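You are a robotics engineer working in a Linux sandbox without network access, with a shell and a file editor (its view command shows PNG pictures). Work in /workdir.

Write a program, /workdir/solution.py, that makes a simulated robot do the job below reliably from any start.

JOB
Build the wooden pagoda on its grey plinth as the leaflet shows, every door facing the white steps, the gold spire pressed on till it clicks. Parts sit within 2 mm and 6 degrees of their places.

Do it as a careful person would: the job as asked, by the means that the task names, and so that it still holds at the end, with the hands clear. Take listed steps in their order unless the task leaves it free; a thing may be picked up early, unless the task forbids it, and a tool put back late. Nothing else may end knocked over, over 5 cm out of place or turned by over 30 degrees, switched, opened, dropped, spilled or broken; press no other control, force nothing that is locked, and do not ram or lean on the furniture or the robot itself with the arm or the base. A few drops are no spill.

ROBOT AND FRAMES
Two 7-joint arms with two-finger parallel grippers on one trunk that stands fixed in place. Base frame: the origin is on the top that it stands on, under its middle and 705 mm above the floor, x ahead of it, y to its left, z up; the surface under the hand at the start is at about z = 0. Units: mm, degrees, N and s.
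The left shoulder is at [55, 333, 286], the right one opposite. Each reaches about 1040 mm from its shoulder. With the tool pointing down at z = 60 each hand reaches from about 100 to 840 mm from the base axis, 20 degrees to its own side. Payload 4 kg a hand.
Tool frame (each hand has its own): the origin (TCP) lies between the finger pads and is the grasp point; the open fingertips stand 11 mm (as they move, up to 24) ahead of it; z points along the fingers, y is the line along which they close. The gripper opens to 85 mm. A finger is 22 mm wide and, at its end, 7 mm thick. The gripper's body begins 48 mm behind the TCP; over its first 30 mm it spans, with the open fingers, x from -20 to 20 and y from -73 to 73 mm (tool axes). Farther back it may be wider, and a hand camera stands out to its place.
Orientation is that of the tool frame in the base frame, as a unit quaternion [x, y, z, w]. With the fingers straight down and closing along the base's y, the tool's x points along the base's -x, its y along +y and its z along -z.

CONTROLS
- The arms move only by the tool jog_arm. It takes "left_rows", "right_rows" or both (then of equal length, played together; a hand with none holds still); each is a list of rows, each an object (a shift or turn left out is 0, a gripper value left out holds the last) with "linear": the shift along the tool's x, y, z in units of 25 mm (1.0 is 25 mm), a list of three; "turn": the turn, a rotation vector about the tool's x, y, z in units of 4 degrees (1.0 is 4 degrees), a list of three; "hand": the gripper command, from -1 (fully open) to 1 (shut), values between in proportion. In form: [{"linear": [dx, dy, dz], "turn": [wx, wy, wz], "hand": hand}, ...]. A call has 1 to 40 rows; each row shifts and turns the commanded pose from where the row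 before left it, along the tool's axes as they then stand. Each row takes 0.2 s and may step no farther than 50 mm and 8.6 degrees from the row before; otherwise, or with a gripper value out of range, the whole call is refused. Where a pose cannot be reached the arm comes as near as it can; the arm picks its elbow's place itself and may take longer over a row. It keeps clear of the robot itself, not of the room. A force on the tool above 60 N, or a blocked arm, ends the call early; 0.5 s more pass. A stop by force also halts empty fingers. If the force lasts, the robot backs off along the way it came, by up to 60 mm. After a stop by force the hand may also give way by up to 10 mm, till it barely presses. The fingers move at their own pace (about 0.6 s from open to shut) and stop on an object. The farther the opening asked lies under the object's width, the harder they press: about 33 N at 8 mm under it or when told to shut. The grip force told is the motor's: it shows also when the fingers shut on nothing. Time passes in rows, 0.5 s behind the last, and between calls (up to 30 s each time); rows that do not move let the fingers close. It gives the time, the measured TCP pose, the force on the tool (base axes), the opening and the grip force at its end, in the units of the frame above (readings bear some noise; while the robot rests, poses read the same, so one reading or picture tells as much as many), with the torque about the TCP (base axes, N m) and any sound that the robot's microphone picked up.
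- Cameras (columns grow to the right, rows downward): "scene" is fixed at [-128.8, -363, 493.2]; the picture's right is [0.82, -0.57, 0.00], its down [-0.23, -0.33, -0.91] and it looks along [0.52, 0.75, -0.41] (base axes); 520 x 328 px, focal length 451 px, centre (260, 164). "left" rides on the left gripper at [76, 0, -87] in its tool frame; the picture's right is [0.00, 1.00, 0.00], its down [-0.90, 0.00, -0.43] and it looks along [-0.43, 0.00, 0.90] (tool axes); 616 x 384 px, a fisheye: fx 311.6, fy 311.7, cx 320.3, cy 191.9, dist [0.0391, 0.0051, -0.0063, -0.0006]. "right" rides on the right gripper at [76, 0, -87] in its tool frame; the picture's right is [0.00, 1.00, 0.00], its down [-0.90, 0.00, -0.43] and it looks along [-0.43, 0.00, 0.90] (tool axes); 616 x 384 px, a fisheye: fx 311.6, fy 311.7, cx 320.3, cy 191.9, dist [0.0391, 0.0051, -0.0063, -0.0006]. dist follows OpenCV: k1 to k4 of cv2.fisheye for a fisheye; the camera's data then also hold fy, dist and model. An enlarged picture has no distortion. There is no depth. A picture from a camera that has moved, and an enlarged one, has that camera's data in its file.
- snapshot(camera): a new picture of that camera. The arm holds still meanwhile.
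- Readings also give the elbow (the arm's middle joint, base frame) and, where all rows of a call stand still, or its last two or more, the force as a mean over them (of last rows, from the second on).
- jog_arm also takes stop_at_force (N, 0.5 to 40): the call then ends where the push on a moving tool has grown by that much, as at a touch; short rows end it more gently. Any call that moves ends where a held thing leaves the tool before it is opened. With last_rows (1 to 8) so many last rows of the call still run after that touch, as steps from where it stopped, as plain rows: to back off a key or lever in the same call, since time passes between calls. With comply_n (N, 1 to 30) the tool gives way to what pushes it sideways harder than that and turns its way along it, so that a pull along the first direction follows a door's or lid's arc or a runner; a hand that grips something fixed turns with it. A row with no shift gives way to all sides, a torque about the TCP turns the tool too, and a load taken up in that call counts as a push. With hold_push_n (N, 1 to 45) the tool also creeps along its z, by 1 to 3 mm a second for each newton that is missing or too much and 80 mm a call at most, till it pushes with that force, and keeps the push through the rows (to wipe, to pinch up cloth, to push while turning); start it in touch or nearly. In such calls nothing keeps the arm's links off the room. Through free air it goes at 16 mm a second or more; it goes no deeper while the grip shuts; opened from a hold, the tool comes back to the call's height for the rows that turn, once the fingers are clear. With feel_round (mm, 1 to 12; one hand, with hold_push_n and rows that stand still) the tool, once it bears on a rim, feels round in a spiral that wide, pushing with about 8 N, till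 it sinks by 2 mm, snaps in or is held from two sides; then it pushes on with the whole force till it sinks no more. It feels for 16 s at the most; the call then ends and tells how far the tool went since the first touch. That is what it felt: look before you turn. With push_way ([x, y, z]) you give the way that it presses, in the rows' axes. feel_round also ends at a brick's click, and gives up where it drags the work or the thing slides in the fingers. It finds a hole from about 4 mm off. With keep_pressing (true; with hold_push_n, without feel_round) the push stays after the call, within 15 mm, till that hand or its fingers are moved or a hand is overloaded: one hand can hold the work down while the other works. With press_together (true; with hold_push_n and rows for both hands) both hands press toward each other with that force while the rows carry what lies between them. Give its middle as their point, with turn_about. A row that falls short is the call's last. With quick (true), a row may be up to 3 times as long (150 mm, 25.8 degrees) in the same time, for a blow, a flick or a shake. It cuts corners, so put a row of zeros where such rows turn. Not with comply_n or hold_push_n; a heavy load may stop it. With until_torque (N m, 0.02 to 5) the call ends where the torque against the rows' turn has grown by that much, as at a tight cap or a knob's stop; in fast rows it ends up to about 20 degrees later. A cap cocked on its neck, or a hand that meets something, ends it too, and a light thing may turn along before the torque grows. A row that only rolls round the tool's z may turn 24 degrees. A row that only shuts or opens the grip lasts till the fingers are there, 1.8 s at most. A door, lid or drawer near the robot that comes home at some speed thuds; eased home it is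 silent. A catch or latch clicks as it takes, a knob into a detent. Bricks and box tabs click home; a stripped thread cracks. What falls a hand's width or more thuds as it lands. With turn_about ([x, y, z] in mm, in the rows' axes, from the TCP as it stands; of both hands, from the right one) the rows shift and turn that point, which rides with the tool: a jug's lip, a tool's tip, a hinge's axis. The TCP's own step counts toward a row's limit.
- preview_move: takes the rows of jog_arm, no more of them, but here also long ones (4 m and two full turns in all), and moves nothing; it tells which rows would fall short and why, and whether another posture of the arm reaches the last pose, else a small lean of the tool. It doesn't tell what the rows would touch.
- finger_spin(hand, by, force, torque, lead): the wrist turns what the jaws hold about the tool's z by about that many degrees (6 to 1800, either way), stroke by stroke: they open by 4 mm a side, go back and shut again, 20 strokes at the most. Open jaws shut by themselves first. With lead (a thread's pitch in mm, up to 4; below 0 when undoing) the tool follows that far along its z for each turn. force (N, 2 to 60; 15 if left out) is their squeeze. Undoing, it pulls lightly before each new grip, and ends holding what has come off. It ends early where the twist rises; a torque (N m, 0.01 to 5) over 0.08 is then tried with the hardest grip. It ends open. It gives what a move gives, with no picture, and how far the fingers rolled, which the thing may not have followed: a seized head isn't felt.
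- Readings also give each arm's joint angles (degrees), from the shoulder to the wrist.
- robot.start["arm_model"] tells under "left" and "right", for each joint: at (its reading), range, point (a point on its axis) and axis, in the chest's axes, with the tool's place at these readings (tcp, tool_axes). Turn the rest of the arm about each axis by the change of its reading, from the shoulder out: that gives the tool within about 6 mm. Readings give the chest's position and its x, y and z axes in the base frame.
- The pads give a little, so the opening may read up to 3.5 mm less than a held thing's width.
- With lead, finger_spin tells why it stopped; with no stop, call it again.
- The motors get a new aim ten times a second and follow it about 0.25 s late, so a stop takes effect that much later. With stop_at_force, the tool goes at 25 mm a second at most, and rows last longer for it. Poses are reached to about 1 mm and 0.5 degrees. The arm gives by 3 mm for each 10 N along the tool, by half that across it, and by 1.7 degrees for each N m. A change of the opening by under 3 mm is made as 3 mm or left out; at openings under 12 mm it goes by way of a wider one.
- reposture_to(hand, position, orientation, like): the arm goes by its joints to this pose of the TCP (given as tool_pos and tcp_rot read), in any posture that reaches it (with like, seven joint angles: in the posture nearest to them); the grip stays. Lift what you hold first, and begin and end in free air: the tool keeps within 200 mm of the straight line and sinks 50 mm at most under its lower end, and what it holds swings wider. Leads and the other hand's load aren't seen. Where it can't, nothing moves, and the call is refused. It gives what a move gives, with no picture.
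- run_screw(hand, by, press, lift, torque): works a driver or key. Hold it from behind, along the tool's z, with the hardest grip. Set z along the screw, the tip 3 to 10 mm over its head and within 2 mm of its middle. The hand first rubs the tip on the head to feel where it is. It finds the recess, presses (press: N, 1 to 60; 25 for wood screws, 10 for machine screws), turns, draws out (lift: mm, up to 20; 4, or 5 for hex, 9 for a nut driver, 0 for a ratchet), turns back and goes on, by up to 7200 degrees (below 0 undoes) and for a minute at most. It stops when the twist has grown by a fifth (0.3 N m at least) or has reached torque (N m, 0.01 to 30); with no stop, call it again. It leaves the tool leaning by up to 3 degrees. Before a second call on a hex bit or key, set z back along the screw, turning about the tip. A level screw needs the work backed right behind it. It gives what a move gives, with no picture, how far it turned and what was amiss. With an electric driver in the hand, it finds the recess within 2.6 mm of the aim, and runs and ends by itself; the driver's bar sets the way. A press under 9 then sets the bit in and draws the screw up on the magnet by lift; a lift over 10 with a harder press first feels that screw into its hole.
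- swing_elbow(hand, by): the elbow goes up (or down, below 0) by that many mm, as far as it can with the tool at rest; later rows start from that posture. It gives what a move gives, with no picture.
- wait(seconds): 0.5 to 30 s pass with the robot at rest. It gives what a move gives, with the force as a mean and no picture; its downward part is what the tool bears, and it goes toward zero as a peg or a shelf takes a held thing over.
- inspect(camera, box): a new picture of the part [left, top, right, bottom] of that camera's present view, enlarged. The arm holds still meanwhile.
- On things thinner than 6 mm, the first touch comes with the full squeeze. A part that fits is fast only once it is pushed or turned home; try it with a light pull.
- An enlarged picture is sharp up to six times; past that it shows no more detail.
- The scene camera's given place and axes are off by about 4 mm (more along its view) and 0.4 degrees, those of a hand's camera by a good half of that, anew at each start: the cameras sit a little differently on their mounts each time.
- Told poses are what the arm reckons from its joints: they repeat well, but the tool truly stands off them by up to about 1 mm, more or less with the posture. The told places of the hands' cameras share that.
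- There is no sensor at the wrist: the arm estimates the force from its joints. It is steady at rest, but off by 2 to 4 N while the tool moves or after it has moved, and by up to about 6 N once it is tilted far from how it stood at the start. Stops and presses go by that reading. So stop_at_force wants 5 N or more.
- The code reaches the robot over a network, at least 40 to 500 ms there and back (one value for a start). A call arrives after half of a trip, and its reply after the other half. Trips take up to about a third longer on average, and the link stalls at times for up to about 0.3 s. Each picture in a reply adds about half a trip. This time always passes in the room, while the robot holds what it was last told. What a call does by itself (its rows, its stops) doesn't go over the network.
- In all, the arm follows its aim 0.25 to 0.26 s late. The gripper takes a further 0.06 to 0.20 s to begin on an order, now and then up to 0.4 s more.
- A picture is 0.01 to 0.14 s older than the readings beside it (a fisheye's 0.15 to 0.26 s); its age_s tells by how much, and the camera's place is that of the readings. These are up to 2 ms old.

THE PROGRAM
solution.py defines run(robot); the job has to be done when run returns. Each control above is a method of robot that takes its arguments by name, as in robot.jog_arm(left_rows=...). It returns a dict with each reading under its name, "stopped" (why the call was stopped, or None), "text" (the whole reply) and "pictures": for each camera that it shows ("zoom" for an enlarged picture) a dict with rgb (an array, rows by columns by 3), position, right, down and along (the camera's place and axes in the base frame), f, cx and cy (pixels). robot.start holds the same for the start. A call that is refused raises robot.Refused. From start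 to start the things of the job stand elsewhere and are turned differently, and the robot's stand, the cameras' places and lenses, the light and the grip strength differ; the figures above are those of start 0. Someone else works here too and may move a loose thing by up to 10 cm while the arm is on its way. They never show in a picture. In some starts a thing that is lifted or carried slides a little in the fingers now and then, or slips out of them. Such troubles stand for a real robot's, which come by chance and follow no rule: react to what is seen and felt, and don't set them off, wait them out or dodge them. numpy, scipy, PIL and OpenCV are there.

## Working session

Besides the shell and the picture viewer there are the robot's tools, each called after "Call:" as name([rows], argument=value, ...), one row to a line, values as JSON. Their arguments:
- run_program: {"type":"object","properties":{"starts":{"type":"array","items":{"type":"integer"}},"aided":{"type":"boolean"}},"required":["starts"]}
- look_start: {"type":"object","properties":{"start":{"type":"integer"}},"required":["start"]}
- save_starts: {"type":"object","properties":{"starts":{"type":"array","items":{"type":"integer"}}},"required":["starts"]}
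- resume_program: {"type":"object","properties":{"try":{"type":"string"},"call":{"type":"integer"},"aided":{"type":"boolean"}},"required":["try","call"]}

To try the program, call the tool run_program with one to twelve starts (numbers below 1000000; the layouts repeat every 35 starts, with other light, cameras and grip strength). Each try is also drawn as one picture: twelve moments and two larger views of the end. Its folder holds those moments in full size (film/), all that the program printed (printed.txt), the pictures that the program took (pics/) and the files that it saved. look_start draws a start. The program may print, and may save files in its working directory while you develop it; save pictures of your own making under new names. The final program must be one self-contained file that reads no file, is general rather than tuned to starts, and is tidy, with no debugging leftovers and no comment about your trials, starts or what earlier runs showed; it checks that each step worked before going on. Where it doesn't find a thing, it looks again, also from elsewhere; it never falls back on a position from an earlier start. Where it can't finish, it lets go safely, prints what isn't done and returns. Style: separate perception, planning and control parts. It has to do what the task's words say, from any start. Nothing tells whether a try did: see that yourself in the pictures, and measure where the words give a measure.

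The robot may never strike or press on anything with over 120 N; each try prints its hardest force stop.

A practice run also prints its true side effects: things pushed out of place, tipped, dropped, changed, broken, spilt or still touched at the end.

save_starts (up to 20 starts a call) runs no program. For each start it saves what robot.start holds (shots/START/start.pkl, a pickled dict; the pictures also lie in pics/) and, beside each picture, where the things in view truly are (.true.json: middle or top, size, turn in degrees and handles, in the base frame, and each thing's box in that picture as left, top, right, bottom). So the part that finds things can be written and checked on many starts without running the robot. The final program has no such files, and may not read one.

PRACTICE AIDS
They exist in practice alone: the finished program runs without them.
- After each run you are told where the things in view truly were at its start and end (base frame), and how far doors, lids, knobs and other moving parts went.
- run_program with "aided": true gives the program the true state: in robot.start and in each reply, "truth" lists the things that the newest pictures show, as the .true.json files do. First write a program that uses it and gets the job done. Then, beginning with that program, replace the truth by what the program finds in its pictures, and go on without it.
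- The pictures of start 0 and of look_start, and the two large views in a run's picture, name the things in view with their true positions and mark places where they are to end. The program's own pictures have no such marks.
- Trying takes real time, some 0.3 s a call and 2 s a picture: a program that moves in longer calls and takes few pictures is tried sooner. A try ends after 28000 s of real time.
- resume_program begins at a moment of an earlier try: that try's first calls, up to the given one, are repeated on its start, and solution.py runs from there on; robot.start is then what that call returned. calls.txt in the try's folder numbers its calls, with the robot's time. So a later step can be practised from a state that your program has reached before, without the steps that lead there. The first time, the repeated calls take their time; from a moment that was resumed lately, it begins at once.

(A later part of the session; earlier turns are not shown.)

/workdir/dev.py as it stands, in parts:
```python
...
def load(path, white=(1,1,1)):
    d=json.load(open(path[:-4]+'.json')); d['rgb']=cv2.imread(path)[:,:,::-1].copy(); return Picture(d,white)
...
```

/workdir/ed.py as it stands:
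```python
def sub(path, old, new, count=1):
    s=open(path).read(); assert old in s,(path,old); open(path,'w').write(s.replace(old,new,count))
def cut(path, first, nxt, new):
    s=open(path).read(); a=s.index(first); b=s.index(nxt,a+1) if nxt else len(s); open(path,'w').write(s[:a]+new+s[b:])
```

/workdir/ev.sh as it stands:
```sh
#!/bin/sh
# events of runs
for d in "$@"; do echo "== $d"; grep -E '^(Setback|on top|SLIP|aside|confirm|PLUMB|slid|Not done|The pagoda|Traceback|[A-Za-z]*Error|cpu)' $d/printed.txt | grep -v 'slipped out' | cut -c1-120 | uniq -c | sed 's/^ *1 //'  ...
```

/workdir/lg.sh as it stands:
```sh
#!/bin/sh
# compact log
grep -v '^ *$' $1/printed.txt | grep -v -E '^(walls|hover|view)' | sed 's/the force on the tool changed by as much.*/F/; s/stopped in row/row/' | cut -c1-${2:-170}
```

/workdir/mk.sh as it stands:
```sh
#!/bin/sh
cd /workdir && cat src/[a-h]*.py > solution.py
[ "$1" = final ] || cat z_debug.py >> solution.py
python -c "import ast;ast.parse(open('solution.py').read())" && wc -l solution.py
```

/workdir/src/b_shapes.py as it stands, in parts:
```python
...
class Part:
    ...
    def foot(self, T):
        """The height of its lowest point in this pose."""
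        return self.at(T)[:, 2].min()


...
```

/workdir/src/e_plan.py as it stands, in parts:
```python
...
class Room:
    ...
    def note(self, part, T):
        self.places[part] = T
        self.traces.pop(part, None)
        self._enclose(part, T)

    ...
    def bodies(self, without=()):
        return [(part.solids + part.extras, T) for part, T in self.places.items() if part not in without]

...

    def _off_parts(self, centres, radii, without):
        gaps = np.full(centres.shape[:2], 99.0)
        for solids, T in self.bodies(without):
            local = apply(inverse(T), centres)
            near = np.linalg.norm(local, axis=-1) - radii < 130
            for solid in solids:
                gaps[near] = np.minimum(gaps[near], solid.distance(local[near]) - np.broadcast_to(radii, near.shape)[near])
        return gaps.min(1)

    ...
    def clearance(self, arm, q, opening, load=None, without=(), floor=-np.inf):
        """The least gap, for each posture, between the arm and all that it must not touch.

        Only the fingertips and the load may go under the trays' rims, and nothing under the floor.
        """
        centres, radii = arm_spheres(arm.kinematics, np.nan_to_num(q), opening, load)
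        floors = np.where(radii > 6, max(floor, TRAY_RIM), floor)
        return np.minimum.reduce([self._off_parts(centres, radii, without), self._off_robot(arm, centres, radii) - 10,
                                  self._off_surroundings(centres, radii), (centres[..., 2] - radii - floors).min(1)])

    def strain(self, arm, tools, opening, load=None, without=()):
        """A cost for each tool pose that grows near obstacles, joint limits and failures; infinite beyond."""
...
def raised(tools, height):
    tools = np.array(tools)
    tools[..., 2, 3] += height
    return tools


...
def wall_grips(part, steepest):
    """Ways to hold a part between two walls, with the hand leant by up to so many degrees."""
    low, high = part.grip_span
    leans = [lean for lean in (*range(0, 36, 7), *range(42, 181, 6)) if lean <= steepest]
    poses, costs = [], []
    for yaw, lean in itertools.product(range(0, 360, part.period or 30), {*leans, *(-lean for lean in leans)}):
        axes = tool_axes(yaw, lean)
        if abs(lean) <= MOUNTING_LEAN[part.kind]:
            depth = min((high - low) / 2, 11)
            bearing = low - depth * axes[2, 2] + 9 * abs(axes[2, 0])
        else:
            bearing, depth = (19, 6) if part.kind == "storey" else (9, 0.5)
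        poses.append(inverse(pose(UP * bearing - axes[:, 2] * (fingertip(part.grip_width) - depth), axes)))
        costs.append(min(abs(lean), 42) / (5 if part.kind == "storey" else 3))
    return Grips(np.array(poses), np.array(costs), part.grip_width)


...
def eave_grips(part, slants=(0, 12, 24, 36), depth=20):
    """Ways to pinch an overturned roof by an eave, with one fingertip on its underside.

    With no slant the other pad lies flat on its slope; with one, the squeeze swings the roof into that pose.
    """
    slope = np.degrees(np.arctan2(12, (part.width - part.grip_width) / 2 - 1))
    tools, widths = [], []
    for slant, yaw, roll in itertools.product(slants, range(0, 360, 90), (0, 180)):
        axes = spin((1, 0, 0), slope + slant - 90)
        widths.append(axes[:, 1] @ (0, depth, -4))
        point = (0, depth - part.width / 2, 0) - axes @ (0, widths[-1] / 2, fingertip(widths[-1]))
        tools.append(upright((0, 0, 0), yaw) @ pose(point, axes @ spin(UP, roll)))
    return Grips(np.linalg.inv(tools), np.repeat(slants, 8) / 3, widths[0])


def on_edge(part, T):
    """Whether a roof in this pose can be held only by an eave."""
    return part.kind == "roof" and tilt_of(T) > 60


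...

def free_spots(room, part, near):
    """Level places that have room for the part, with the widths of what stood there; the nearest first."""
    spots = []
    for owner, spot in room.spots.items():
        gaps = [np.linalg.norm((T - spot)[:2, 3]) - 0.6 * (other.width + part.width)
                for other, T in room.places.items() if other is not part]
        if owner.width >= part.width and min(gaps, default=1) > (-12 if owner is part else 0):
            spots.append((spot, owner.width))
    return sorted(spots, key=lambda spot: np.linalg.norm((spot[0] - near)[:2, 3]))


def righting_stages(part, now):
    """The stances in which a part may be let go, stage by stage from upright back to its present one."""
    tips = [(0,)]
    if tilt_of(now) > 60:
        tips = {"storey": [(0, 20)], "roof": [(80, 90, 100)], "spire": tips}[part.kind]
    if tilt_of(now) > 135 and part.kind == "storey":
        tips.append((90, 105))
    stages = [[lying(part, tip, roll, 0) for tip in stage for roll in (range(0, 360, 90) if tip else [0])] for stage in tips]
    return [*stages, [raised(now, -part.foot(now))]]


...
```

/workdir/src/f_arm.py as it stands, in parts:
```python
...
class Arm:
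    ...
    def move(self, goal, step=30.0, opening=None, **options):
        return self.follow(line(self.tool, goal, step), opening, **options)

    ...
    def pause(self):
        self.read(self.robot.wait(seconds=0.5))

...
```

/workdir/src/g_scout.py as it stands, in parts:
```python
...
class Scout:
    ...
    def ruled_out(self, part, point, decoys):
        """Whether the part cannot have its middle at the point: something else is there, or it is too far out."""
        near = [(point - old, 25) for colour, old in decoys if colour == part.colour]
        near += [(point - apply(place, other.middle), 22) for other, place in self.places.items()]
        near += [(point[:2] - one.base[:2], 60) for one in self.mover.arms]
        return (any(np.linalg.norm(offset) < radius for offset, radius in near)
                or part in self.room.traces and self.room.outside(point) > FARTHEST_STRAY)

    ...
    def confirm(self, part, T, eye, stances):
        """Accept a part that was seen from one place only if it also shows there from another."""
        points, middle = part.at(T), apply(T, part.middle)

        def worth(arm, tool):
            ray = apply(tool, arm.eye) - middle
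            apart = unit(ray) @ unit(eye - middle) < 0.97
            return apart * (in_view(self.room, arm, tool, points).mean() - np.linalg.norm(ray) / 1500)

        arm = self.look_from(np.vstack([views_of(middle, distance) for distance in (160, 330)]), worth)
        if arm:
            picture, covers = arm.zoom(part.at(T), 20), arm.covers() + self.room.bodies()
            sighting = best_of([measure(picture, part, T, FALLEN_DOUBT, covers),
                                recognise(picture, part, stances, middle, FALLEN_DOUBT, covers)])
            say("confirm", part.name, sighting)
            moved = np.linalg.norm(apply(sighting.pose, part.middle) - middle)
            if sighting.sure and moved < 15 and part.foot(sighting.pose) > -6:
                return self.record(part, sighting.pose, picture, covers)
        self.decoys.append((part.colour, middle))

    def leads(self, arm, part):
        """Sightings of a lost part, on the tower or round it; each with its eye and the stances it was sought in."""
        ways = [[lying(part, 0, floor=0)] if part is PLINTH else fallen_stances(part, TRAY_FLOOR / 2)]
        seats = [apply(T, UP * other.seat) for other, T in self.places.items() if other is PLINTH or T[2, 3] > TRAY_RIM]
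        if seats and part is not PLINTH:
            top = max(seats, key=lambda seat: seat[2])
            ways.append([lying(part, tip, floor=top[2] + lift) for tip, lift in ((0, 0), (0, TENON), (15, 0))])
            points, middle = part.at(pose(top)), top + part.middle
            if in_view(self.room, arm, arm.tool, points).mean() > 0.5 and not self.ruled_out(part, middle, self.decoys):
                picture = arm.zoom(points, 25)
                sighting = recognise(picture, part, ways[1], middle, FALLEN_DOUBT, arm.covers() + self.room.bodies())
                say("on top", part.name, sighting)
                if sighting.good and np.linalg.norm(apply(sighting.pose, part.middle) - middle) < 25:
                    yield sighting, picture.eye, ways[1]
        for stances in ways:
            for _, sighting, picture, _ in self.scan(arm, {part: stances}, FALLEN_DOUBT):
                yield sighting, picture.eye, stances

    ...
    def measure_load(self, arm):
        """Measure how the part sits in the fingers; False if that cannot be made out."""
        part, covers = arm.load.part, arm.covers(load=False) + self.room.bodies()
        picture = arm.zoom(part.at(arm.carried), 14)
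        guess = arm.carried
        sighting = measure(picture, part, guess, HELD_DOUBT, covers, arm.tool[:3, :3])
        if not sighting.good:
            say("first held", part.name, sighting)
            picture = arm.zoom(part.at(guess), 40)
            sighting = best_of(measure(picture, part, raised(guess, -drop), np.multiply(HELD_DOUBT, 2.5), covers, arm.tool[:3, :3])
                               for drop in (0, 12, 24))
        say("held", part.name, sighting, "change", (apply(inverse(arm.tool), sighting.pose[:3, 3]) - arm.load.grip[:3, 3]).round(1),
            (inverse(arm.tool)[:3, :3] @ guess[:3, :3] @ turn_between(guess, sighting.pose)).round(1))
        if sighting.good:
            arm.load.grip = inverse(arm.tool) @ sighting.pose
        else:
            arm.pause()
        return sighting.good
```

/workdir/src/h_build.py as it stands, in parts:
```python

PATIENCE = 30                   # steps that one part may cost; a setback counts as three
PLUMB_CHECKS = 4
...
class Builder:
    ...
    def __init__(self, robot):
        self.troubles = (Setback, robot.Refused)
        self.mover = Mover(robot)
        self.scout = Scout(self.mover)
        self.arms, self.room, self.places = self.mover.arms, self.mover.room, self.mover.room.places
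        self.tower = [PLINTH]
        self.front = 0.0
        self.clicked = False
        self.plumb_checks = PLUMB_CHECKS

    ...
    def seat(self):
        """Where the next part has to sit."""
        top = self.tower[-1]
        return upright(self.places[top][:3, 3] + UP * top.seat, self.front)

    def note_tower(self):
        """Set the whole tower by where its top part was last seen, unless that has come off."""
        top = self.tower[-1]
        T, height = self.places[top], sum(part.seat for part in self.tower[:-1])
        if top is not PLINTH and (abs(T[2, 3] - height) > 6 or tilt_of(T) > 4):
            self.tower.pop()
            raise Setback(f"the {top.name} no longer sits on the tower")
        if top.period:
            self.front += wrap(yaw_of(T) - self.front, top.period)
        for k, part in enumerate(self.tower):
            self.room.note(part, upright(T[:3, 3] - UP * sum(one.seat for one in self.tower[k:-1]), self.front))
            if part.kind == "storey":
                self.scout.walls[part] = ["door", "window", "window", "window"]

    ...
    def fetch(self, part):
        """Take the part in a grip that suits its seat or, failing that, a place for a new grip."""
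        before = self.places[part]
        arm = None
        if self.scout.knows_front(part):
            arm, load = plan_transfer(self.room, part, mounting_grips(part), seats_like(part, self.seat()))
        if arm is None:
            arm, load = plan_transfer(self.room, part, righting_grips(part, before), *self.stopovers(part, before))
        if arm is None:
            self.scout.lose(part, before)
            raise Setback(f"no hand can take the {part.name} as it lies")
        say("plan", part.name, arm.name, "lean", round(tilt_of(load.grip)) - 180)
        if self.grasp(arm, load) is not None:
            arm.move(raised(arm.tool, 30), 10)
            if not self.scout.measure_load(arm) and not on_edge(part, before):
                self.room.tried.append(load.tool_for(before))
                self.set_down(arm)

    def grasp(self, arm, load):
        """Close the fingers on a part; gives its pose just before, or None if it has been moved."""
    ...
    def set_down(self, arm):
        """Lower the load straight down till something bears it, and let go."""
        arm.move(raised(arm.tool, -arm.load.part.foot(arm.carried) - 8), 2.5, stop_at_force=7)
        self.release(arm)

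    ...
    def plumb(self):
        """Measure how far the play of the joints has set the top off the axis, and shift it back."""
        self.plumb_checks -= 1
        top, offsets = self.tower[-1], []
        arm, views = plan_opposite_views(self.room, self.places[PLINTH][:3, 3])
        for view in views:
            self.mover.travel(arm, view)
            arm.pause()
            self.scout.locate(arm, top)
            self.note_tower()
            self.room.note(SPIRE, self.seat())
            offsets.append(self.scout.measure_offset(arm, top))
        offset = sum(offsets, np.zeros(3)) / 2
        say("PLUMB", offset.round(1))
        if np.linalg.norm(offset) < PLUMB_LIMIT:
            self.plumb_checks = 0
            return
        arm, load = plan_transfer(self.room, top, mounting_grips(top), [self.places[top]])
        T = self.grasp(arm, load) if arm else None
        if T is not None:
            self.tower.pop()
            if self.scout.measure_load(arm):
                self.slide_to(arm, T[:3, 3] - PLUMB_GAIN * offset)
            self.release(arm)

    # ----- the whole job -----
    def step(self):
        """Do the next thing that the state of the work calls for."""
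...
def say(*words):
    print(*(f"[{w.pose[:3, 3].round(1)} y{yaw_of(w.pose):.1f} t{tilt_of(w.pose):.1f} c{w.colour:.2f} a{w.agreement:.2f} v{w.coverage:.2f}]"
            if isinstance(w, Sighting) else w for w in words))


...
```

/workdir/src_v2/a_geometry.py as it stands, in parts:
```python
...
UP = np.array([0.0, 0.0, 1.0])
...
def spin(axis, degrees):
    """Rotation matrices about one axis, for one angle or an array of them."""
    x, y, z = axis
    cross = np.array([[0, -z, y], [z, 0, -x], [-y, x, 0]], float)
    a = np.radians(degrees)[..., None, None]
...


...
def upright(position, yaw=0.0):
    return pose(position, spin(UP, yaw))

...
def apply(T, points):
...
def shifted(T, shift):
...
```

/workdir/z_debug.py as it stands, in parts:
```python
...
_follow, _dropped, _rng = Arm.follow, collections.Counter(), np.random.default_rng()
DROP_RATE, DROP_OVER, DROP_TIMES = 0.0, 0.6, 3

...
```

```bash
cd /workdir && N=45 ./ev.sh runs/028_start7[678] | grep -v '^on top\|^cpu'; ./lg.sh runs/028_start78 140 | tail -62 | head -34
```

```text
== runs/028_start76
SLIP large roof [274. -86. 109.]
confirm large roof [[150.6 -95.3  33.7] y60.2 t179.7 c0.97 a0.99 v1.00]
aside large roof [321. 251.  54.] -179 100
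SLIP large roof [281. -86. 102.]
confirm large roof [[238.6 -77.   13.4] y-93.8 t16.1 c0.97 a0.99 v0.87]
SLIP large roof [311. -72.  96.]
confirm large roof [[319.1 -27.4  31.2] y178.8 t40.2 c0.96 a1.00 v1.00]
Setback: the large roof is not where it was.
confirm large roof [[248.2  45.9  -0.9] y2.9 t0.4 c0.94 a0.99 v1.00]
SLIP medium roof [274. -85. 169.]
confirm medium roof [[ 59.1 -79.1  30.7] y117.3 t137.9 c0.98 a0.98 v1.00]
aside medium roof [296.  48.  43.] 93 100
SLIP medium roof [306. -66. 164.]
confirm medium roof [[284.3 113.9  13.4] y8.1 t8.2 c0.89 a0.92 v0.99]
SLIP medium roof [ 341. -111.  150.]
confirm medium roof [[313.3 -75.   68.5] y-2.3 t18.2 c0.99 a0.83 v0.38]
confirm medium roof [[ 431.5 -115.9    8.1] y137.8 t7.5 c0.99 a1.00 v1.00]
SLIP small roof [345. 126.  70.]
confirm small roof [[335.2 153.5   8. ] y-11.4 t6.2 c0.97 a0.99 v1.00]
SLIP small roof [294. -68. 220.]
confirm small roof [[ 78.8 -32.   30.4] y-27.5 t148.7 c1.00 a0.99 v1.00]
aside small roof [232.  11.  36.] 63 100
Setback: the small roof is not where it was.
confirm small roof [[195.9 -68.   26.4] y149.8 t136.5 c1.00 a1.00 v1.00]
aside small roof [283.  28.  36.] 63 100
SLIP small roof [281. -86. 211.]
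confirm small roof [[184.1 -54.3  25.4] y126.7 t136.4 c0.99 a1.00 v1.00]
aside small roof [283.  28.  36.] 63 100
SLIP small roof [ 287. -114.  225.]
confirm small roof [[  94.  -270.7   28.2] y148.2 t56.4 c0.96 a0.97 v1.00]
Not done: the small roof, the spire.
== runs/028_start77
SLIP large roof [381. -38. 118.]
confirm large roof [[398.   -2.9  31.3] y158.3 t39.4 c0.95 a0.91 v1.00]
SLIP large roof [357.  -7. 108.]
confirm large roof [[356.3  -0.3  33.9] y175.0 t43.9 c0.98 a1.00 v1.00]
SLIP large roof [345. -11. 120.]
confirm large roof [[354.3  11.   30.5] y176.7 t38.0 c0.97 a0.98 v1.00]
SLIP medium roof [ 347. -100.  169.]
confirm medium roof [[ 300.9 -288.    32.8] y93.5 t33.6 c0.99 a1.00 v1.00]
SLIP small roof [352. -12. 218.]
confirm small roof [[423.2  48.   26. ] y79.0 t136.3 c0.99 a1.00 v1.00]
aside small roof [325. 156.  40.] 79 100
SLIP small roof [330. -70. 221.]
confirm small roof [[ 488.  -284.7   42.4] y83.4 t77.6 c0.75 a0.52 v0.97]
confirm small roof [[172.6 -54.6  -1.2] y-177.3 t0.4 c0.83 a1.00 v1.00]
SLIP small roof [319. -49. 213.]
confirm small roof [[148.7  48.3  26.6] y46.8 t136.0 c0.99 a1.00 v1.00]
aside small roof [175. -93.  35.] 3 100
Setback: the small roof is not where it was.
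confirm small roof [[ 160.7 -107.    25.8] y25.4 t136.3 c0.86 a0.99 v1.00]
aside small roof [134. -57.  35.] -87 100
Setback: the small roof is not where it was.
confirm small roof [[ 122.8 -107.4   26.4] y-142.2 t136.5 c1.00 a1.00 v1.00]
aside small roof [134. -57.  35.] -87 100
Not done: the small roof, the spire.
== runs/028_start78
SLIP large roof [346. -39. 124.]
confirm large roof [[379.9 -29.1  30.7] y152.1 t39.0 c0.99 a1.00 v1.00]
SLIP large roof [339. -99.  92.]
confirm large roof [[ 341.3 -134.7   32.6] y2.4 t40.8 c0.89 a0.92 v1.00]
SLIP large roof [281. -88. 103.]
confirm large roof [[ 251.8 -117.6   14.2] y62.3 t17.1 c0.93 a0.93 v1.00]
SLIP medium roof [318. -83. 156.]
confirm medium roof [[ 286.1 -151.3   33.2] y71.2 t179.6 c1.00 a0.99 v1.00]
aside medium roof [ 365. -314.   47.] -2 100
Setback: the medium storey is not where it was.
Traceback (most recent call last):
KeyError: Part(name='medium storey', kind='storey', colour='red', solids=[<<run_path>.Solid object at 0x7f9a151f6d50>, <
plan medium roof right lean 0
located medium roof [[ 367.2 -267.6    4.4] y-2.2 t0.0 c0.94 a0.99 v1.00] change [2.3 2.9 3.2]
before closing [[ 366.9 -267.     5.2] y-1.9 t1.2 c0.86 a0.79 v0.84] change [-0.3  0.6  0.8]
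closed 30.0 30
held medium roof [[ 367.5 -266.9   35.2] y-2.0 t0.5 c0.88 a1.00 v0.77] change [-0.4 -0.4 -0.3] [ 0.3 -1.   0.1]
located medium storey [[325.3 -69.   83.5] y63.4 t0.1 c0.95 a0.99 v1.00] change [ 1.4 -1.1  0.3]
held medium roof [[ 289.6 -135.5  181.2] y63.5 t0.4 c0.97 a0.99 v0.76] change [-0.1 -0.   0.1] [ 0.1 -0.2 -0.1]
TEST DROP
SLIP medium roof [318. -83. 156.]
Setback: the medium roof slipped out of the fingers.
on top medium roof [[324.1 -71.5  93.5] y63.1 t0.8 c0.79 a0.84 v0.70]
lead medium roof [[ 288.1 -152.1   35. ] y93.0 t179.5 c1.00 a1.00 v0.70]
confirm medium roof [[ 286.1 -151.3   33.2] y71.2 t179.6 c1.00 a0.99 v1.00]
plan medium roof right lean -138
located medium roof [[ 286.6 -151.9   34. ] y-153.7 t179.6 c0.95 a1.00 v0.72] change [ 0.5 -0.6  0.8]
closed 12.0 11.77801551554998
first held medium roof [[ 288.5 -149.2   52.7] y42.8 t154.4 c0.45 a0.30 v0.31]
held medium roof [[ 272.7 -162.1   23. ] y76.5 t156.8 c0.53 a0.79 v0.33] change [-16.1   9.1  31.3] [1.1 2.6 0.2]
aside medium roof [ 365. -314.   47.] -2 100
first held medium roof [[ 374.  -312.9   76.6] y-32.3 t97.4 c0.36 a0.34 v0.73]
held medium roof [[ 370.5 -312.5   82.8] y-51.5 t95.7 c0.45 a0.28 v0.64] change [ 4.  -1.9 -1. ] [  0.  -37.4  -2.2]
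  reply 513.6 None row 4 (right hand): F
located medium roof [[ 366.9 -276.4    4.6] y-2.2 t0.8 c0.80 a1.00 v1.00] change [-0.4 -8.5 -5.9]
plan medium roof right lean 0
located medium roof [[ 366.9 -275.6    4.3] y-2.1 t1.0 c0.94 a0.99 v1.00] change [-0.   0.8 -0.3]
before closing [[ 366.1 -275.7    4.2] y-1.9 t1.2 c0.87 a0.84 v0.84] change [-0.8 -0.1 -0.1]
closed 30.0 30
held medium roof [[ 366.9 -274.6   34.5] y-2.2 t0.5 c0.90 a1.00 v0.76] change [-0.  -1.  -1.2] [ 0.6 -0.   0.2]
first fit medium storey [[319.4 -82.4  82. ] y76.3 t0.8 c0.30 a0.24 v0.73]
second fit medium storey [[335.1 -49.1  84.5] y64.1 t0.1 c0.93 a0.51 v1.00]
Setback: the medium storey is not where it was.
held medium roof [[ 335.6 -142.   150.3] y63.2 t1.6 c0.96 a0.94 v0.75] change [-1.   0.4  6.9] [-0.8 -1.3 -0. ]
Traceback (most recent call last):
```

View /workdir/runs/028_start78/film.png

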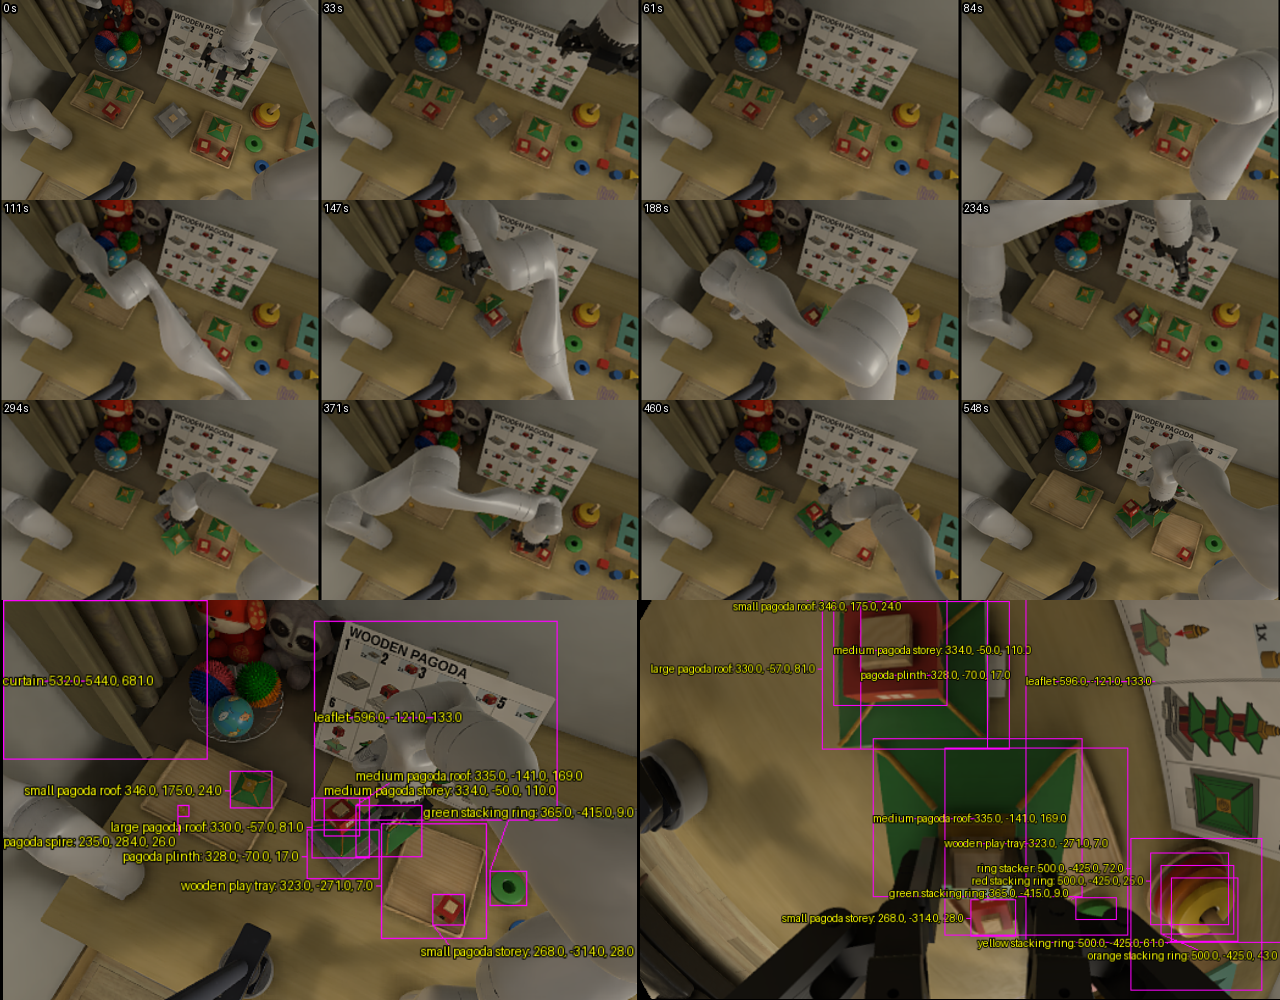

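```bash
cd /workdir && for s in 76 77; do ./lg.sh runs/028_start$s 130 | grep -B7 -A5 '^aside' | grep -v '^lead\|^on top\|second fit\|^confirm' | cut -c1-125; done | head -120
```

```text
plan large roof right lean -135
located large roof [[151.3 -95.   34.7] y-116.0 t179.9 c0.96 a1.00 v1.00] change [0.7 0.3 1. ]
before closing [[151.4 -95.2  35.6] y-28.7 t179.9 c0.74 a1.00 v0.84] change [ 0.1 -0.2  0.9]
closed 13.1 10.767785542044013
first held large roof [[158.9 -95.   50.1] y-15.9 t154.5 c0.27 a0.32 v0.73]
held large roof [[148.6 -97.3  39.2] y-4.6 t150.7 c0.00 a0.93 v0.67] change [-2.7 -3.2 13. ] [ 4.8  1.9 -0.5]
aside large roof [321. 251.  54.] -179 100
first held large roof [[316.6 250.2  91.5] y173.6 t98.8 c0.10 a0.45 v0.62]
held large roof [[325.9 243.7  71. ] y178.4 t95.0 c0.02 a0.94 v0.70] change [-3.9 -3.5 19.2] [ 5.   2.2 -0.2]
  reply 186.9 None row 6 (right hand): F
located large roof [[319.8 298.6   4.5] y-178.8 t0.3 c1.00 a0.99 v1.00] change [ 0.5 -7.8 -3.9]
plan large roof right lean 0
--
plan medium roof left lean -114
located medium roof [[ 58.8 -78.2  29.1] y116.4 t138.1 c0.99 a0.96 v1.00] change [-0.3  0.9 -1.6]
before closing [[ 60.  -79.1  31.3] y117.5 t137.9 c0.67 a0.98 v0.85] change [ 1.2 -0.9  2.2]
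closed 9.9 11.77801551554998
first held medium roof [[ 59.6 -81.6  61.9] y114.4 t137.3 c0.67 a0.53 v0.60]
held medium roof [[ 57.2 -77.3  55.1] y115.9 t136.0 c0.55 a0.89 v0.59] change [-2.7 -1.6  6.9] [ 2.3  1.6 -0.6]
aside medium roof [296.  48.  43.] 93 100
held medium roof [[295.3  48.6  70.4] y93.8 t99.5 c0.61 a0.81 v0.66] change [-1.1  1.4  7.6] [ 0.6 -0.4 -0.3]
located medium roof [[250.8  43.8  -1. ] y92.9 t0.5 c0.97 a0.96 v1.00] change [ 1.2 -0.6 11. ]
plan medium roof right lean 0
located medium roof [[250.9  41.9  -1.3] y92.8 t0.1 c0.91 a1.00 v1.00] change [ 0.1 -1.9 -0.2]
before closing [[251.4  41.7  -1.3] y93.1 t0.2 c0.96 a0.91 v0.83] change [ 0.5 -0.2 -0. ]
--
plan small roof left lean -155
located small roof [[ 79.7 -31.3  30.3] y-28.0 t149.2 c0.99 a1.00 v1.00] change [ 0.9  0.7 -0.1]
before closing [[ 79.9 -31.7  31.1] y-27.2 t148.9 c0.99 a1.00 v0.82] change [ 0.2 -0.3  0.8]
closed 12.5 13.088624905269002
held small roof [[ 74.3 -31.4  42. ] y16.5 t118.9 c0.93 a1.00 v0.65] change [ 0.7 -4.7 11.3] [1.8 2.4 0.6]
aside small roof [232.  11.  36.] 63 100
first held small roof [[238.7   2.3  65.9] y89.9 t95.5 c0.43 a0.24 v0.69]
held small roof [[231.6   3.3  65.9] y74.0 t89.8 c0.56 a0.88 v0.74] change [4.2 5.  7.3] [-9.7  8.8  2.5]
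  reply 927.6 None row 9 (left hand): F
first fit small roof [[248.9  45.7  -7.4] y63.2 t0.1 c0.00 a0.00 v1.00]
Setback: the small roof is not where it was.
plan small roof right lean -119
located small roof [[196.5 -69.2  26.6] y149.5 t136.4 c0.90 a1.00 v1.00] change [ 0.6 -1.2  0.3]
before closing [[196.5 -69.4  26.3] y149.7 t136.6 c0.89 a1.00 v0.86] change [-0.  -0.3 -0.3]
closed 12.5 13.088624905269002
held small roof [[200.2 -67.8  52.4] y160.4 t136.1 c0.76 a0.75 v0.59] change [-3.   4.7  3. ] [-0.6  6.   1. ]
aside small roof [283.  28.  36.] 63 100
held small roof [[283.2  26.6  73.6] y65.4 t101.1 c0.67 a0.73 v0.56] change [ 0.2  1.3 -2.7] [ 0.7  1.5 -0. ]
  reply 1007.4 None row 6 (right hand): F
located small roof [[254.2  42.4  -2.9] y64.8 t0.2 c0.87 a0.99 v1.00] change [ 4.9 -4.  -5.6]
plan small roof right lean 0
located small roof [[253.8  43.4  -1.6] y65.0 t0.1 c0.90 a0.97 v1.00] change [-0.4  1.1  1.3]
--
plan small roof right lean -119
located small roof [[185.5 -55.9  25.8] y126.7 t136.3 c0.98 a0.99 v1.00] change [ 1.4 -1.6  0.4]
before closing [[185.1 -56.3  26.4] y126.6 t136.6 c0.78 a1.00 v0.85] change [-0.4 -0.4  0.7]
closed 12.0 13.088624905269002
held small roof [[189.3 -55.6  53.1] y136.8 t136.0 c0.87 a0.80 v0.54] change [-2.5  4.4  2. ] [-0.3  5.4  0.9]
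aside small roof [283.  28.  36.] 63 100
held small roof [[282.6  28.3  77.2] y64.9 t101.1 c0.74 a0.75 v0.52] change [ 1.1  1.8 -6.5] [0.9 1.3 0.1]
  reply 1119.0 None row 4 (right hand): F
located small roof [[252.9  39.6  -2.9] y65.4 t0.2 c0.87 a0.99 v1.00] change [  3.7  -5.6 -10. ]
plan small roof right lean 0
located small roof [[252.1  40.4  -1.7] y65.5 t0.1 c0.90 a0.96 v1.00] change [-0.9  0.8  1.2]
plan small roof right lean -119
located small roof [[423.8  48.7  26.7] y78.6 t136.2 c0.99 a0.99 v1.00] change [0.5 0.8 0.7]
before closing [[423.2  48.6  26.8] y78.8 t136.5 c0.99 a0.98 v0.86] change [-0.6 -0.1  0. ]
closed 12.1 13.088624905269002
held small roof [[426.   44.7  52.8] y92.9 t136.5 c0.73 a0.80 v0.58] change [-3.   5.   3.2] [-0.1  8.1  1.1]
aside small roof [325. 156.  40.] 79 100
held small roof [[325.9 153.6  70.8] y80.7 t100.8 c0.69 a0.82 v0.58] change [-1.6  0.2  4.4] [0.9 1.3 0.1]
  reply 667.7 None row 8 (right hand): F
located small roof [[289.  167.5   1.3] y80.5 t0.4 c0.89 a0.98 v1.00] change [ 0.4  4.  -2. ]
plan small roof right lean 0
located small roof [[289.2 168.4   3.7] y80.5 t0.0 c0.85 a0.93 v1.00] change [0.2 0.9 2.4]
--
plan small roof right lean -119
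located small roof [[146.6  48.7  24. ] y48.1 t136.7 c0.99 a0.96 v1.00] change [-2.   0.4 -2.6]
before closing [[148.3  49.6  27. ] y47.1 t136.3 c0.77 a0.99 v0.82] change [1.7 0.9 3. ]
closed 12.1 13.088624905269002
first held small roof [[147.   53.6  52.6] y60.7 t135.0 c0.58 a0.48 v0.77]
held small roof [[135.5  49.5  30. ] y55.7 t134.1 c0.86 a0.78 v0.77] change [-8.5 -0.5 28.8] [-2.2  4.6  0.7]
aside small roof [175. -93.  35.] 3 100
held small roof [[176.7 -90.   76. ] y1.9 t99.5 c0.57 a0.79 v0.75] change [ 1.6  0.9 -6.8] [-0.8 -0.5  0.3]
first fit small roof [[163.2 -66.6 -15. ] y24.6 t14.5 c0.09 a0.10 v0.98]
Setback: the small roof is not where it was.
plan small roof left lean -119
located small roof [[ 158.5 -109.2   23.9] y25.5 t136.7 c0.93 a0.98 v1.00] change [-2.2 -2.2 -1.9]
before closing [[ 161.3 -108.6   26.3] y24.5 t136.2 c0.75 a0.97 v0.86] change [2.8 0.5 2.5]
closed 11.5 13.088624905269002
held small roof [[ 160.6 -113.5   54. ] y36.8 t135.4 c0.77 a0.75 v0.58] change [-2.4  4.9  2. ] [-0.4  7.2  0.9]
aside small roof [134. -57.  35.] -87 100
first held small roof [[133.3 -56.8  68.6] y-86.2 t100.4 c0.55 a0.76 v0.58]
held small roof [[128.  -44.9  33.7] y-87.2 t99.8 c0.63 a0.76 v0.70] change [-8.3 -6.1 37.4] [-0.3 -0.1  0. ]
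first fit small roof [[195.5 -49.7 -18. ] y-87.5 t12.4 c0.00 a0.00 v0.83]
Setback: the small roof is not where it was.
plan small roof right lean -131
located small roof [[ 121.9 -108.5   24. ] y-141.3 t136.7 c0.99 a0.98 v1.00] change [-0.9 -1.1 -2.4]
before closing [[ 122.8 -107.4   26.7] y-140.4 t136.2 c0.98 a1.00 v0.80] change [1.  1.1 2.7]
closed 13.1 13.088624905269002
held small roof [[ 115.1 -107.3   36.5] y-149.7 t123.1 c0.69 a0.78 v0.59] change [-5.4 -2.8 17.9] [ 0.9  6.2 -1.2]
aside small roof [134. -57.  35.] -87 100
first held small roof [[134.  -57.7  67.1] y-89.1 t101.1 c0.46 a0.76 v0.62]
held small roof [[133.1 -62.3  51.3] y-85.7 t98.8 c0.48 a0.83 v0.67] change [-3.9  3.  18.8] [ 1.6 -0.8  0. ]
located small roof [[171.8 -52.8  -1.9] y-89.0 t0.4 c0.85 a0.97 v1.00] change [-0.6  2.2  9.4]
plan small roof left lean 0
located small roof [[172.8 -51.9  -1.5] y-89.0 t0.0 c0.98 a0.99 v1.00] change [1.1 0.9 0.4]
```

```bash
cd /workdir && ./lg.sh runs/028_start76 130 | tail -16;  ./lg.sh runs/028_start77 130 | tail -16
```

```text
Setback: the small roof slipped out of the fingers.
on top small roof [[309.6 -91.2 130. ] y178.5 t17.2 c0.97 a0.91 v0.34]
lead small roof [[  93.2 -272.2   28.4] y148.5 t56.9 c0.93 a0.88 v0.99]
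confirm small roof [[  94.  -270.7   28.2] y148.2 t56.4 c0.96 a0.97 v1.00]
plan small roof right lean -7
located small roof [[  96.1 -270.3   29.8] y148.1 t55.9 c0.95 a1.00 v1.00] change [2.2 0.4 1.5]
before closing [[  95.3 -271.9   30.2] y148.1 t55.6 c0.91 a0.98 v0.84] change [-0.8 -1.6  0.4]
closed 25.9 26
held small roof [[  95.1 -271.8   60.3] y148.5 t55.8 c0.97 a0.95 v0.68] change [ 0.5 -0.7 -0.3] [ 0.1 -0.1 -0.4]
  reply 1221.8 None row 15 (right hand): F
first fit small roof [[  92.5 -290.    -6.7] y158.7 t10.6 c0.54 a0.48 v1.00]
second fit small roof [[  96.1 -278.3   -0.6] y158.6 t5.8 c0.51 a0.35 v1.00]
second fit small roof [[  88.6 -272.6   -0.1] y-149.7 t2.9 c0.51 a0.13 v1.00]
second fit small roof [[ 312.6 -752.8    3.7] y-150.5 t11.4 c0.43 a0.49 v1.00]
Not done: the small roof, the spire.
cpu 385
before closing [[ 122.8 -107.4   26.7] y-140.4 t136.2 c0.98 a1.00 v0.80] change [1.  1.1 2.7]
closed 13.1 13.088624905269002
held small roof [[ 115.1 -107.3   36.5] y-149.7 t123.1 c0.69 a0.78 v0.59] change [-5.4 -2.8 17.9] [ 0.9  6.2 -1.2]
aside small roof [134. -57.  35.] -87 100
first held small roof [[134.  -57.7  67.1] y-89.1 t101.1 c0.46 a0.76 v0.62]
held small roof [[133.1 -62.3  51.3] y-85.7 t98.8 c0.48 a0.83 v0.67] change [-3.9  3.  18.8] [ 1.6 -0.8  0. ]
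located small roof [[171.8 -52.8  -1.9] y-89.0 t0.4 c0.85 a0.97 v1.00] change [-0.6  2.2  9.4]
plan small roof left lean 0
located small roof [[172.8 -51.9  -1.5] y-89.0 t0.0 c0.98 a0.99 v1.00] change [1.1 0.9 0.4]
before closing [[173.2 -52.3  -1. ] y-89.2 t0.1 c1.00 a0.99 v0.85] change [ 0.3 -0.4  0.5]
closed 25.9 26
held small roof [[173.7 -52.4  30.3] y-89.1 t0.2 c1.00 a0.98 v0.70] change [-0.2 -0.4  0.2] [ 0.  -0.  -0.1]
  reply 1059.6 None row 15 (left hand): F
located small roof [[173.5 -51.3  -1.2] y-89.0 t0.1 c0.98 a0.99 v1.00] change [-0.5  0.1  0.1]
Not done: the small roof, the spire.
cpu 365
```

```bash
cd /workdir && python - <<'E'
from ed import *
e='src/e_plan.py'; g='src/g_scout.py'; h='src/h_build.py'
sub(h,'''        self.front = 0.0
''','''        self.foot, self.front = np.zeros(3), 0.0
''')
sub(h,'''        top = self.tower[-1]
        return upright(self.places[top][:3, 3] + UP * top.seat, self.front)
''','''        return upright(self.foot + UP * sum(part.seat for part in self.tower), self.front)
''')
sub(h,'''        for k, part in enumerate(self.tower):
            self.room.note(part, upright(T[:3, 3] - UP * sum(one.seat for one in self.tower[k:-1]), self.front))
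''','''        self.foot = T[:3, 3] - UP * height
        for k, part in enumerate(self.tower):
            self.room.note(part, upright(self.foot + UP * sum(one.seat for one in self.tower[:k]), self.front))
''')
sub(h,'''        if self.grasp(arm, load) is not None:
            arm.move(raised(arm.tool, 30), 10)
            if not self.scout.measure_load(arm) and not on_edge(part, before):
''','''        T = self.grasp(arm, load)
        if T is not None:
            shift = plan_escape(self.room, arm, T)
            if shift.any():
                say("ESCAPE", shift)
                arm.move(shifted(arm.tool, shift), 5, stop_at_force=10)
            arm.move(raised(arm.tool, 30), 10)
            if not self.scout.measure_load(arm):
''')
sub(h,"arm.load.part.foot(arm.carried) - 8), 2.5","arm.load.part.foot(arm.carried) - 15), 2.5")
sub(h,"PATIENCE = 30 ","PATIENCE = 45 ")
sub(e,"def _off_parts(self, centres, radii, without):\n","def off_parts(self, centres, radii, without=()):\n        \"\"\"The least gap between each set of spheres and the resting parts.\"\"\"\n")
sub(e,"self._off_parts(","self.off_parts(")
sub(e,'''def free_spots(''','''def plan_escape(room, arm, T):
    """The least shift after which a part just taken in this pose can rise without catching under another."""
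    points = np.vstack([apply(place, arm.load.part.shell) for place in (T, arm.carried)])
    needed = min(room.off_parts(points[None], 0)[0] - 1.5, 3)
    shifts = [apply(upright(6 * UP, yaw), (distance, 0, 0)) for distance in (20, 40, 60) for yaw in range(0, 360, 30)]
    for shift in np.zeros(3), *shifts:
        path = np.vstack([np.linspace(0 * shift, shift, 8), shift + np.outer(range(5, 70, 5), UP)])
        if (room.off_parts(points + path[:, None], 0).min() > needed
                and np.isfinite(room.strain(arm, shifted(arm.tool, shift)[None], arm.opening)[0])):
            return shift
    return np.zeros(3)


def free_spots(''')
sub(e,'"roof": [(80, 90, 100)]','"roof": [(80, 90)]')
sub(g,'''        """Measure how the part sits in the fingers; False if that cannot be made out."""
        part, covers = arm.load.part, arm.covers(load=False) + self.room.bodies()
''','''        """Measure how the part sits in the fingers; False if that cannot be made out."""
        part, covers = arm.load.part, arm.covers(load=False) + self.room.bodies()
        if on_edge(part, arm.carried):      # it shows only its edge, so the fingers' opening has to tell
            arm.pause()
            return True
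''')
sub(g,"- middle) < 25:","- middle) < 20:")
sub(g,'''            moved = np.linalg.norm(apply(sighting.pose, part.middle) - middle)
            if sighting.sure and moved < 15 and part.foot(sighting.pose) > -6:
''','''            point = apply(sighting.pose, part.middle)
            possible = part.foot(sighting.pose) > -6 and not self.ruled_out(part, point, [])
            if sighting.sure and possible and np.linalg.norm(point - middle) < 15:
''')
sub('z_debug.py',"0.0, 0.6, 3","0.0, 0.6, 2")
E
sed -i 's/(Setback|on top|/(Setback|ESCAPE|/' ev.sh; ./mk.sh; timeout 500 python t13.py 3 16 '[1,3,5]' | cut -c1-100
```

```text
2016 solution.py
28 large roof 137 [272. 513.] True l26>21:t90 1
13 small roof 137 [349.  18.] False NONE 1
2 small roof 150 [254. 653.] True l31>29:t90 1
6 small roof 137 [330. 153.] True r18>29:t90 1
25 medium roof 137 [ 403. -174.] True l23>24:t90 1
10 medium roof 150 [ 263. -215.] True l24>24:t90 1
6 small roof 137 [271.  96.] True r18>29:t90 1
21 small roof 137 [232. 669.] True l18>29:t90 1
32 small roof 137 [355.  49.] True l18>29:t90 1
0 medium roof 137 [257. 219.] True l23>24:t90 1
31 large roof 137 [312. 189.] True r26>21:t90 1
19 large roof 150 [178. 155.] True l15>21:t90 1
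26 large roof 150 [258. 139.] True r27>21:t90 0
23 small roof 150 [326.  66.] True r39>29:t90 1
2 large roof 137 [325. 590.] True l26>21:t90 0
25 medium roof 137 [ 362. -143.] False NONE 1
[(('roof', 137, False), 2), (('roof', 137, True), 9), (('roof', 150, True), 5)]
```

```bash
cd /workdir && python - <<'E'
from ed import *
e='src/e_plan.py'
sub(e,'''    tools, widths = [], []
    for slant, yaw, roll in itertools.product(slants, range(0, 360, 90), (0, 180)):
        axes = spin((1, 0, 0), slope + slant - 90)
''','''    tools, costs, widths = [], [], []
    for slant, pitch, yaw, roll in itertools.product(slants, (0, 25, -25), range(0, 360, 90), (0, 180)):
        axes = spin((1, 0, 0), slope + slant - 90) @ spin((0, 1, 0), pitch)
        costs.append((slant + abs(pitch)) / 3)
''')
sub(e,"np.repeat(slants, 8) / 3","np.array(costs)")
E
./mk.sh; timeout 500 python t13.py 3 16 '[1,3,5]' | cut -c1-100 | grep -v True; timeout 500 python t13.py 4 24 '[0,2,4,6,6]' | cut -c1-100
```

```text
2017 solution.py
25 spire 90 [361. 128.] True r42>48:t0 1
9 medium storey 180 [211. 263.] True r42>33:t105 r24>46:t20 4
2 small storey 180 [170. 301.] True r42>33:t105 l48>22:t20 4
30 large storey 90 [195. 678.] True l0>0:t90 l48>22:t20 1
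3 small storey 180 [290. 100.] True r36>39:t105 r30>40:t20 4
11 medium storey 90 [ 219. -160.] True l24>46:t20 1
3 spire 90 [228. 469.] True l18>18:t90 r42>48:t0 1
23 small storey 180 [ 264. -241.] True l42>33:t105 l30>40:t20 5
26 large storey 180 [275.  28.] True r48>27:t105 r30>40:t20 2
24 spire 90 [232. 588.] True l12>12:t90 r42>48:t0 1
26 medium storey 90 [ 274. -148.] False NONE 1
25 spire 90 [251.  96.] True r42>48:t0 1
21 small storey 90 [310. 345.] True r36>34:t20 1
23 large storey 180 [298.  71.] True r42>33:t105 r18>52:t20 2
5 medium storey 180 [242. 268.] True r36>39:t105 r18>52:t20 3
26 spire 90 [266. 249.] True r36>54:t0 1
26 spire 90 [293.  74.] True r0>0:t90 r55>35:t0 1
4 medium storey 180 [157. 278.] True l48>27:t105 l24>46:t20 3
7 large storey 90 [263. 120.] True r30>40:t20 1
18 spire 90 [377. 470.] False l42>42:t90 l0>0:t90 l0>0:t90 l0>0:t90 l0>0:t90 3
0 spire 90 [141. 547.] True l30>30:t90 r48>42:t0 1
8 medium storey 180 [ 308. -173.] True l30>45:t105 l18>52:t20 4
10 spire 90 [219.  40.] True r18>18:t90 r42>48:t0 1
19 medium storey 180 [ 326. -170.] True l30>45:t105 r24>46:t20 4
[(('spire', 90, False), 1), (('spire', 90, True), 8), (('storey', 90, False), 1), (('storey', 90, Tr
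```

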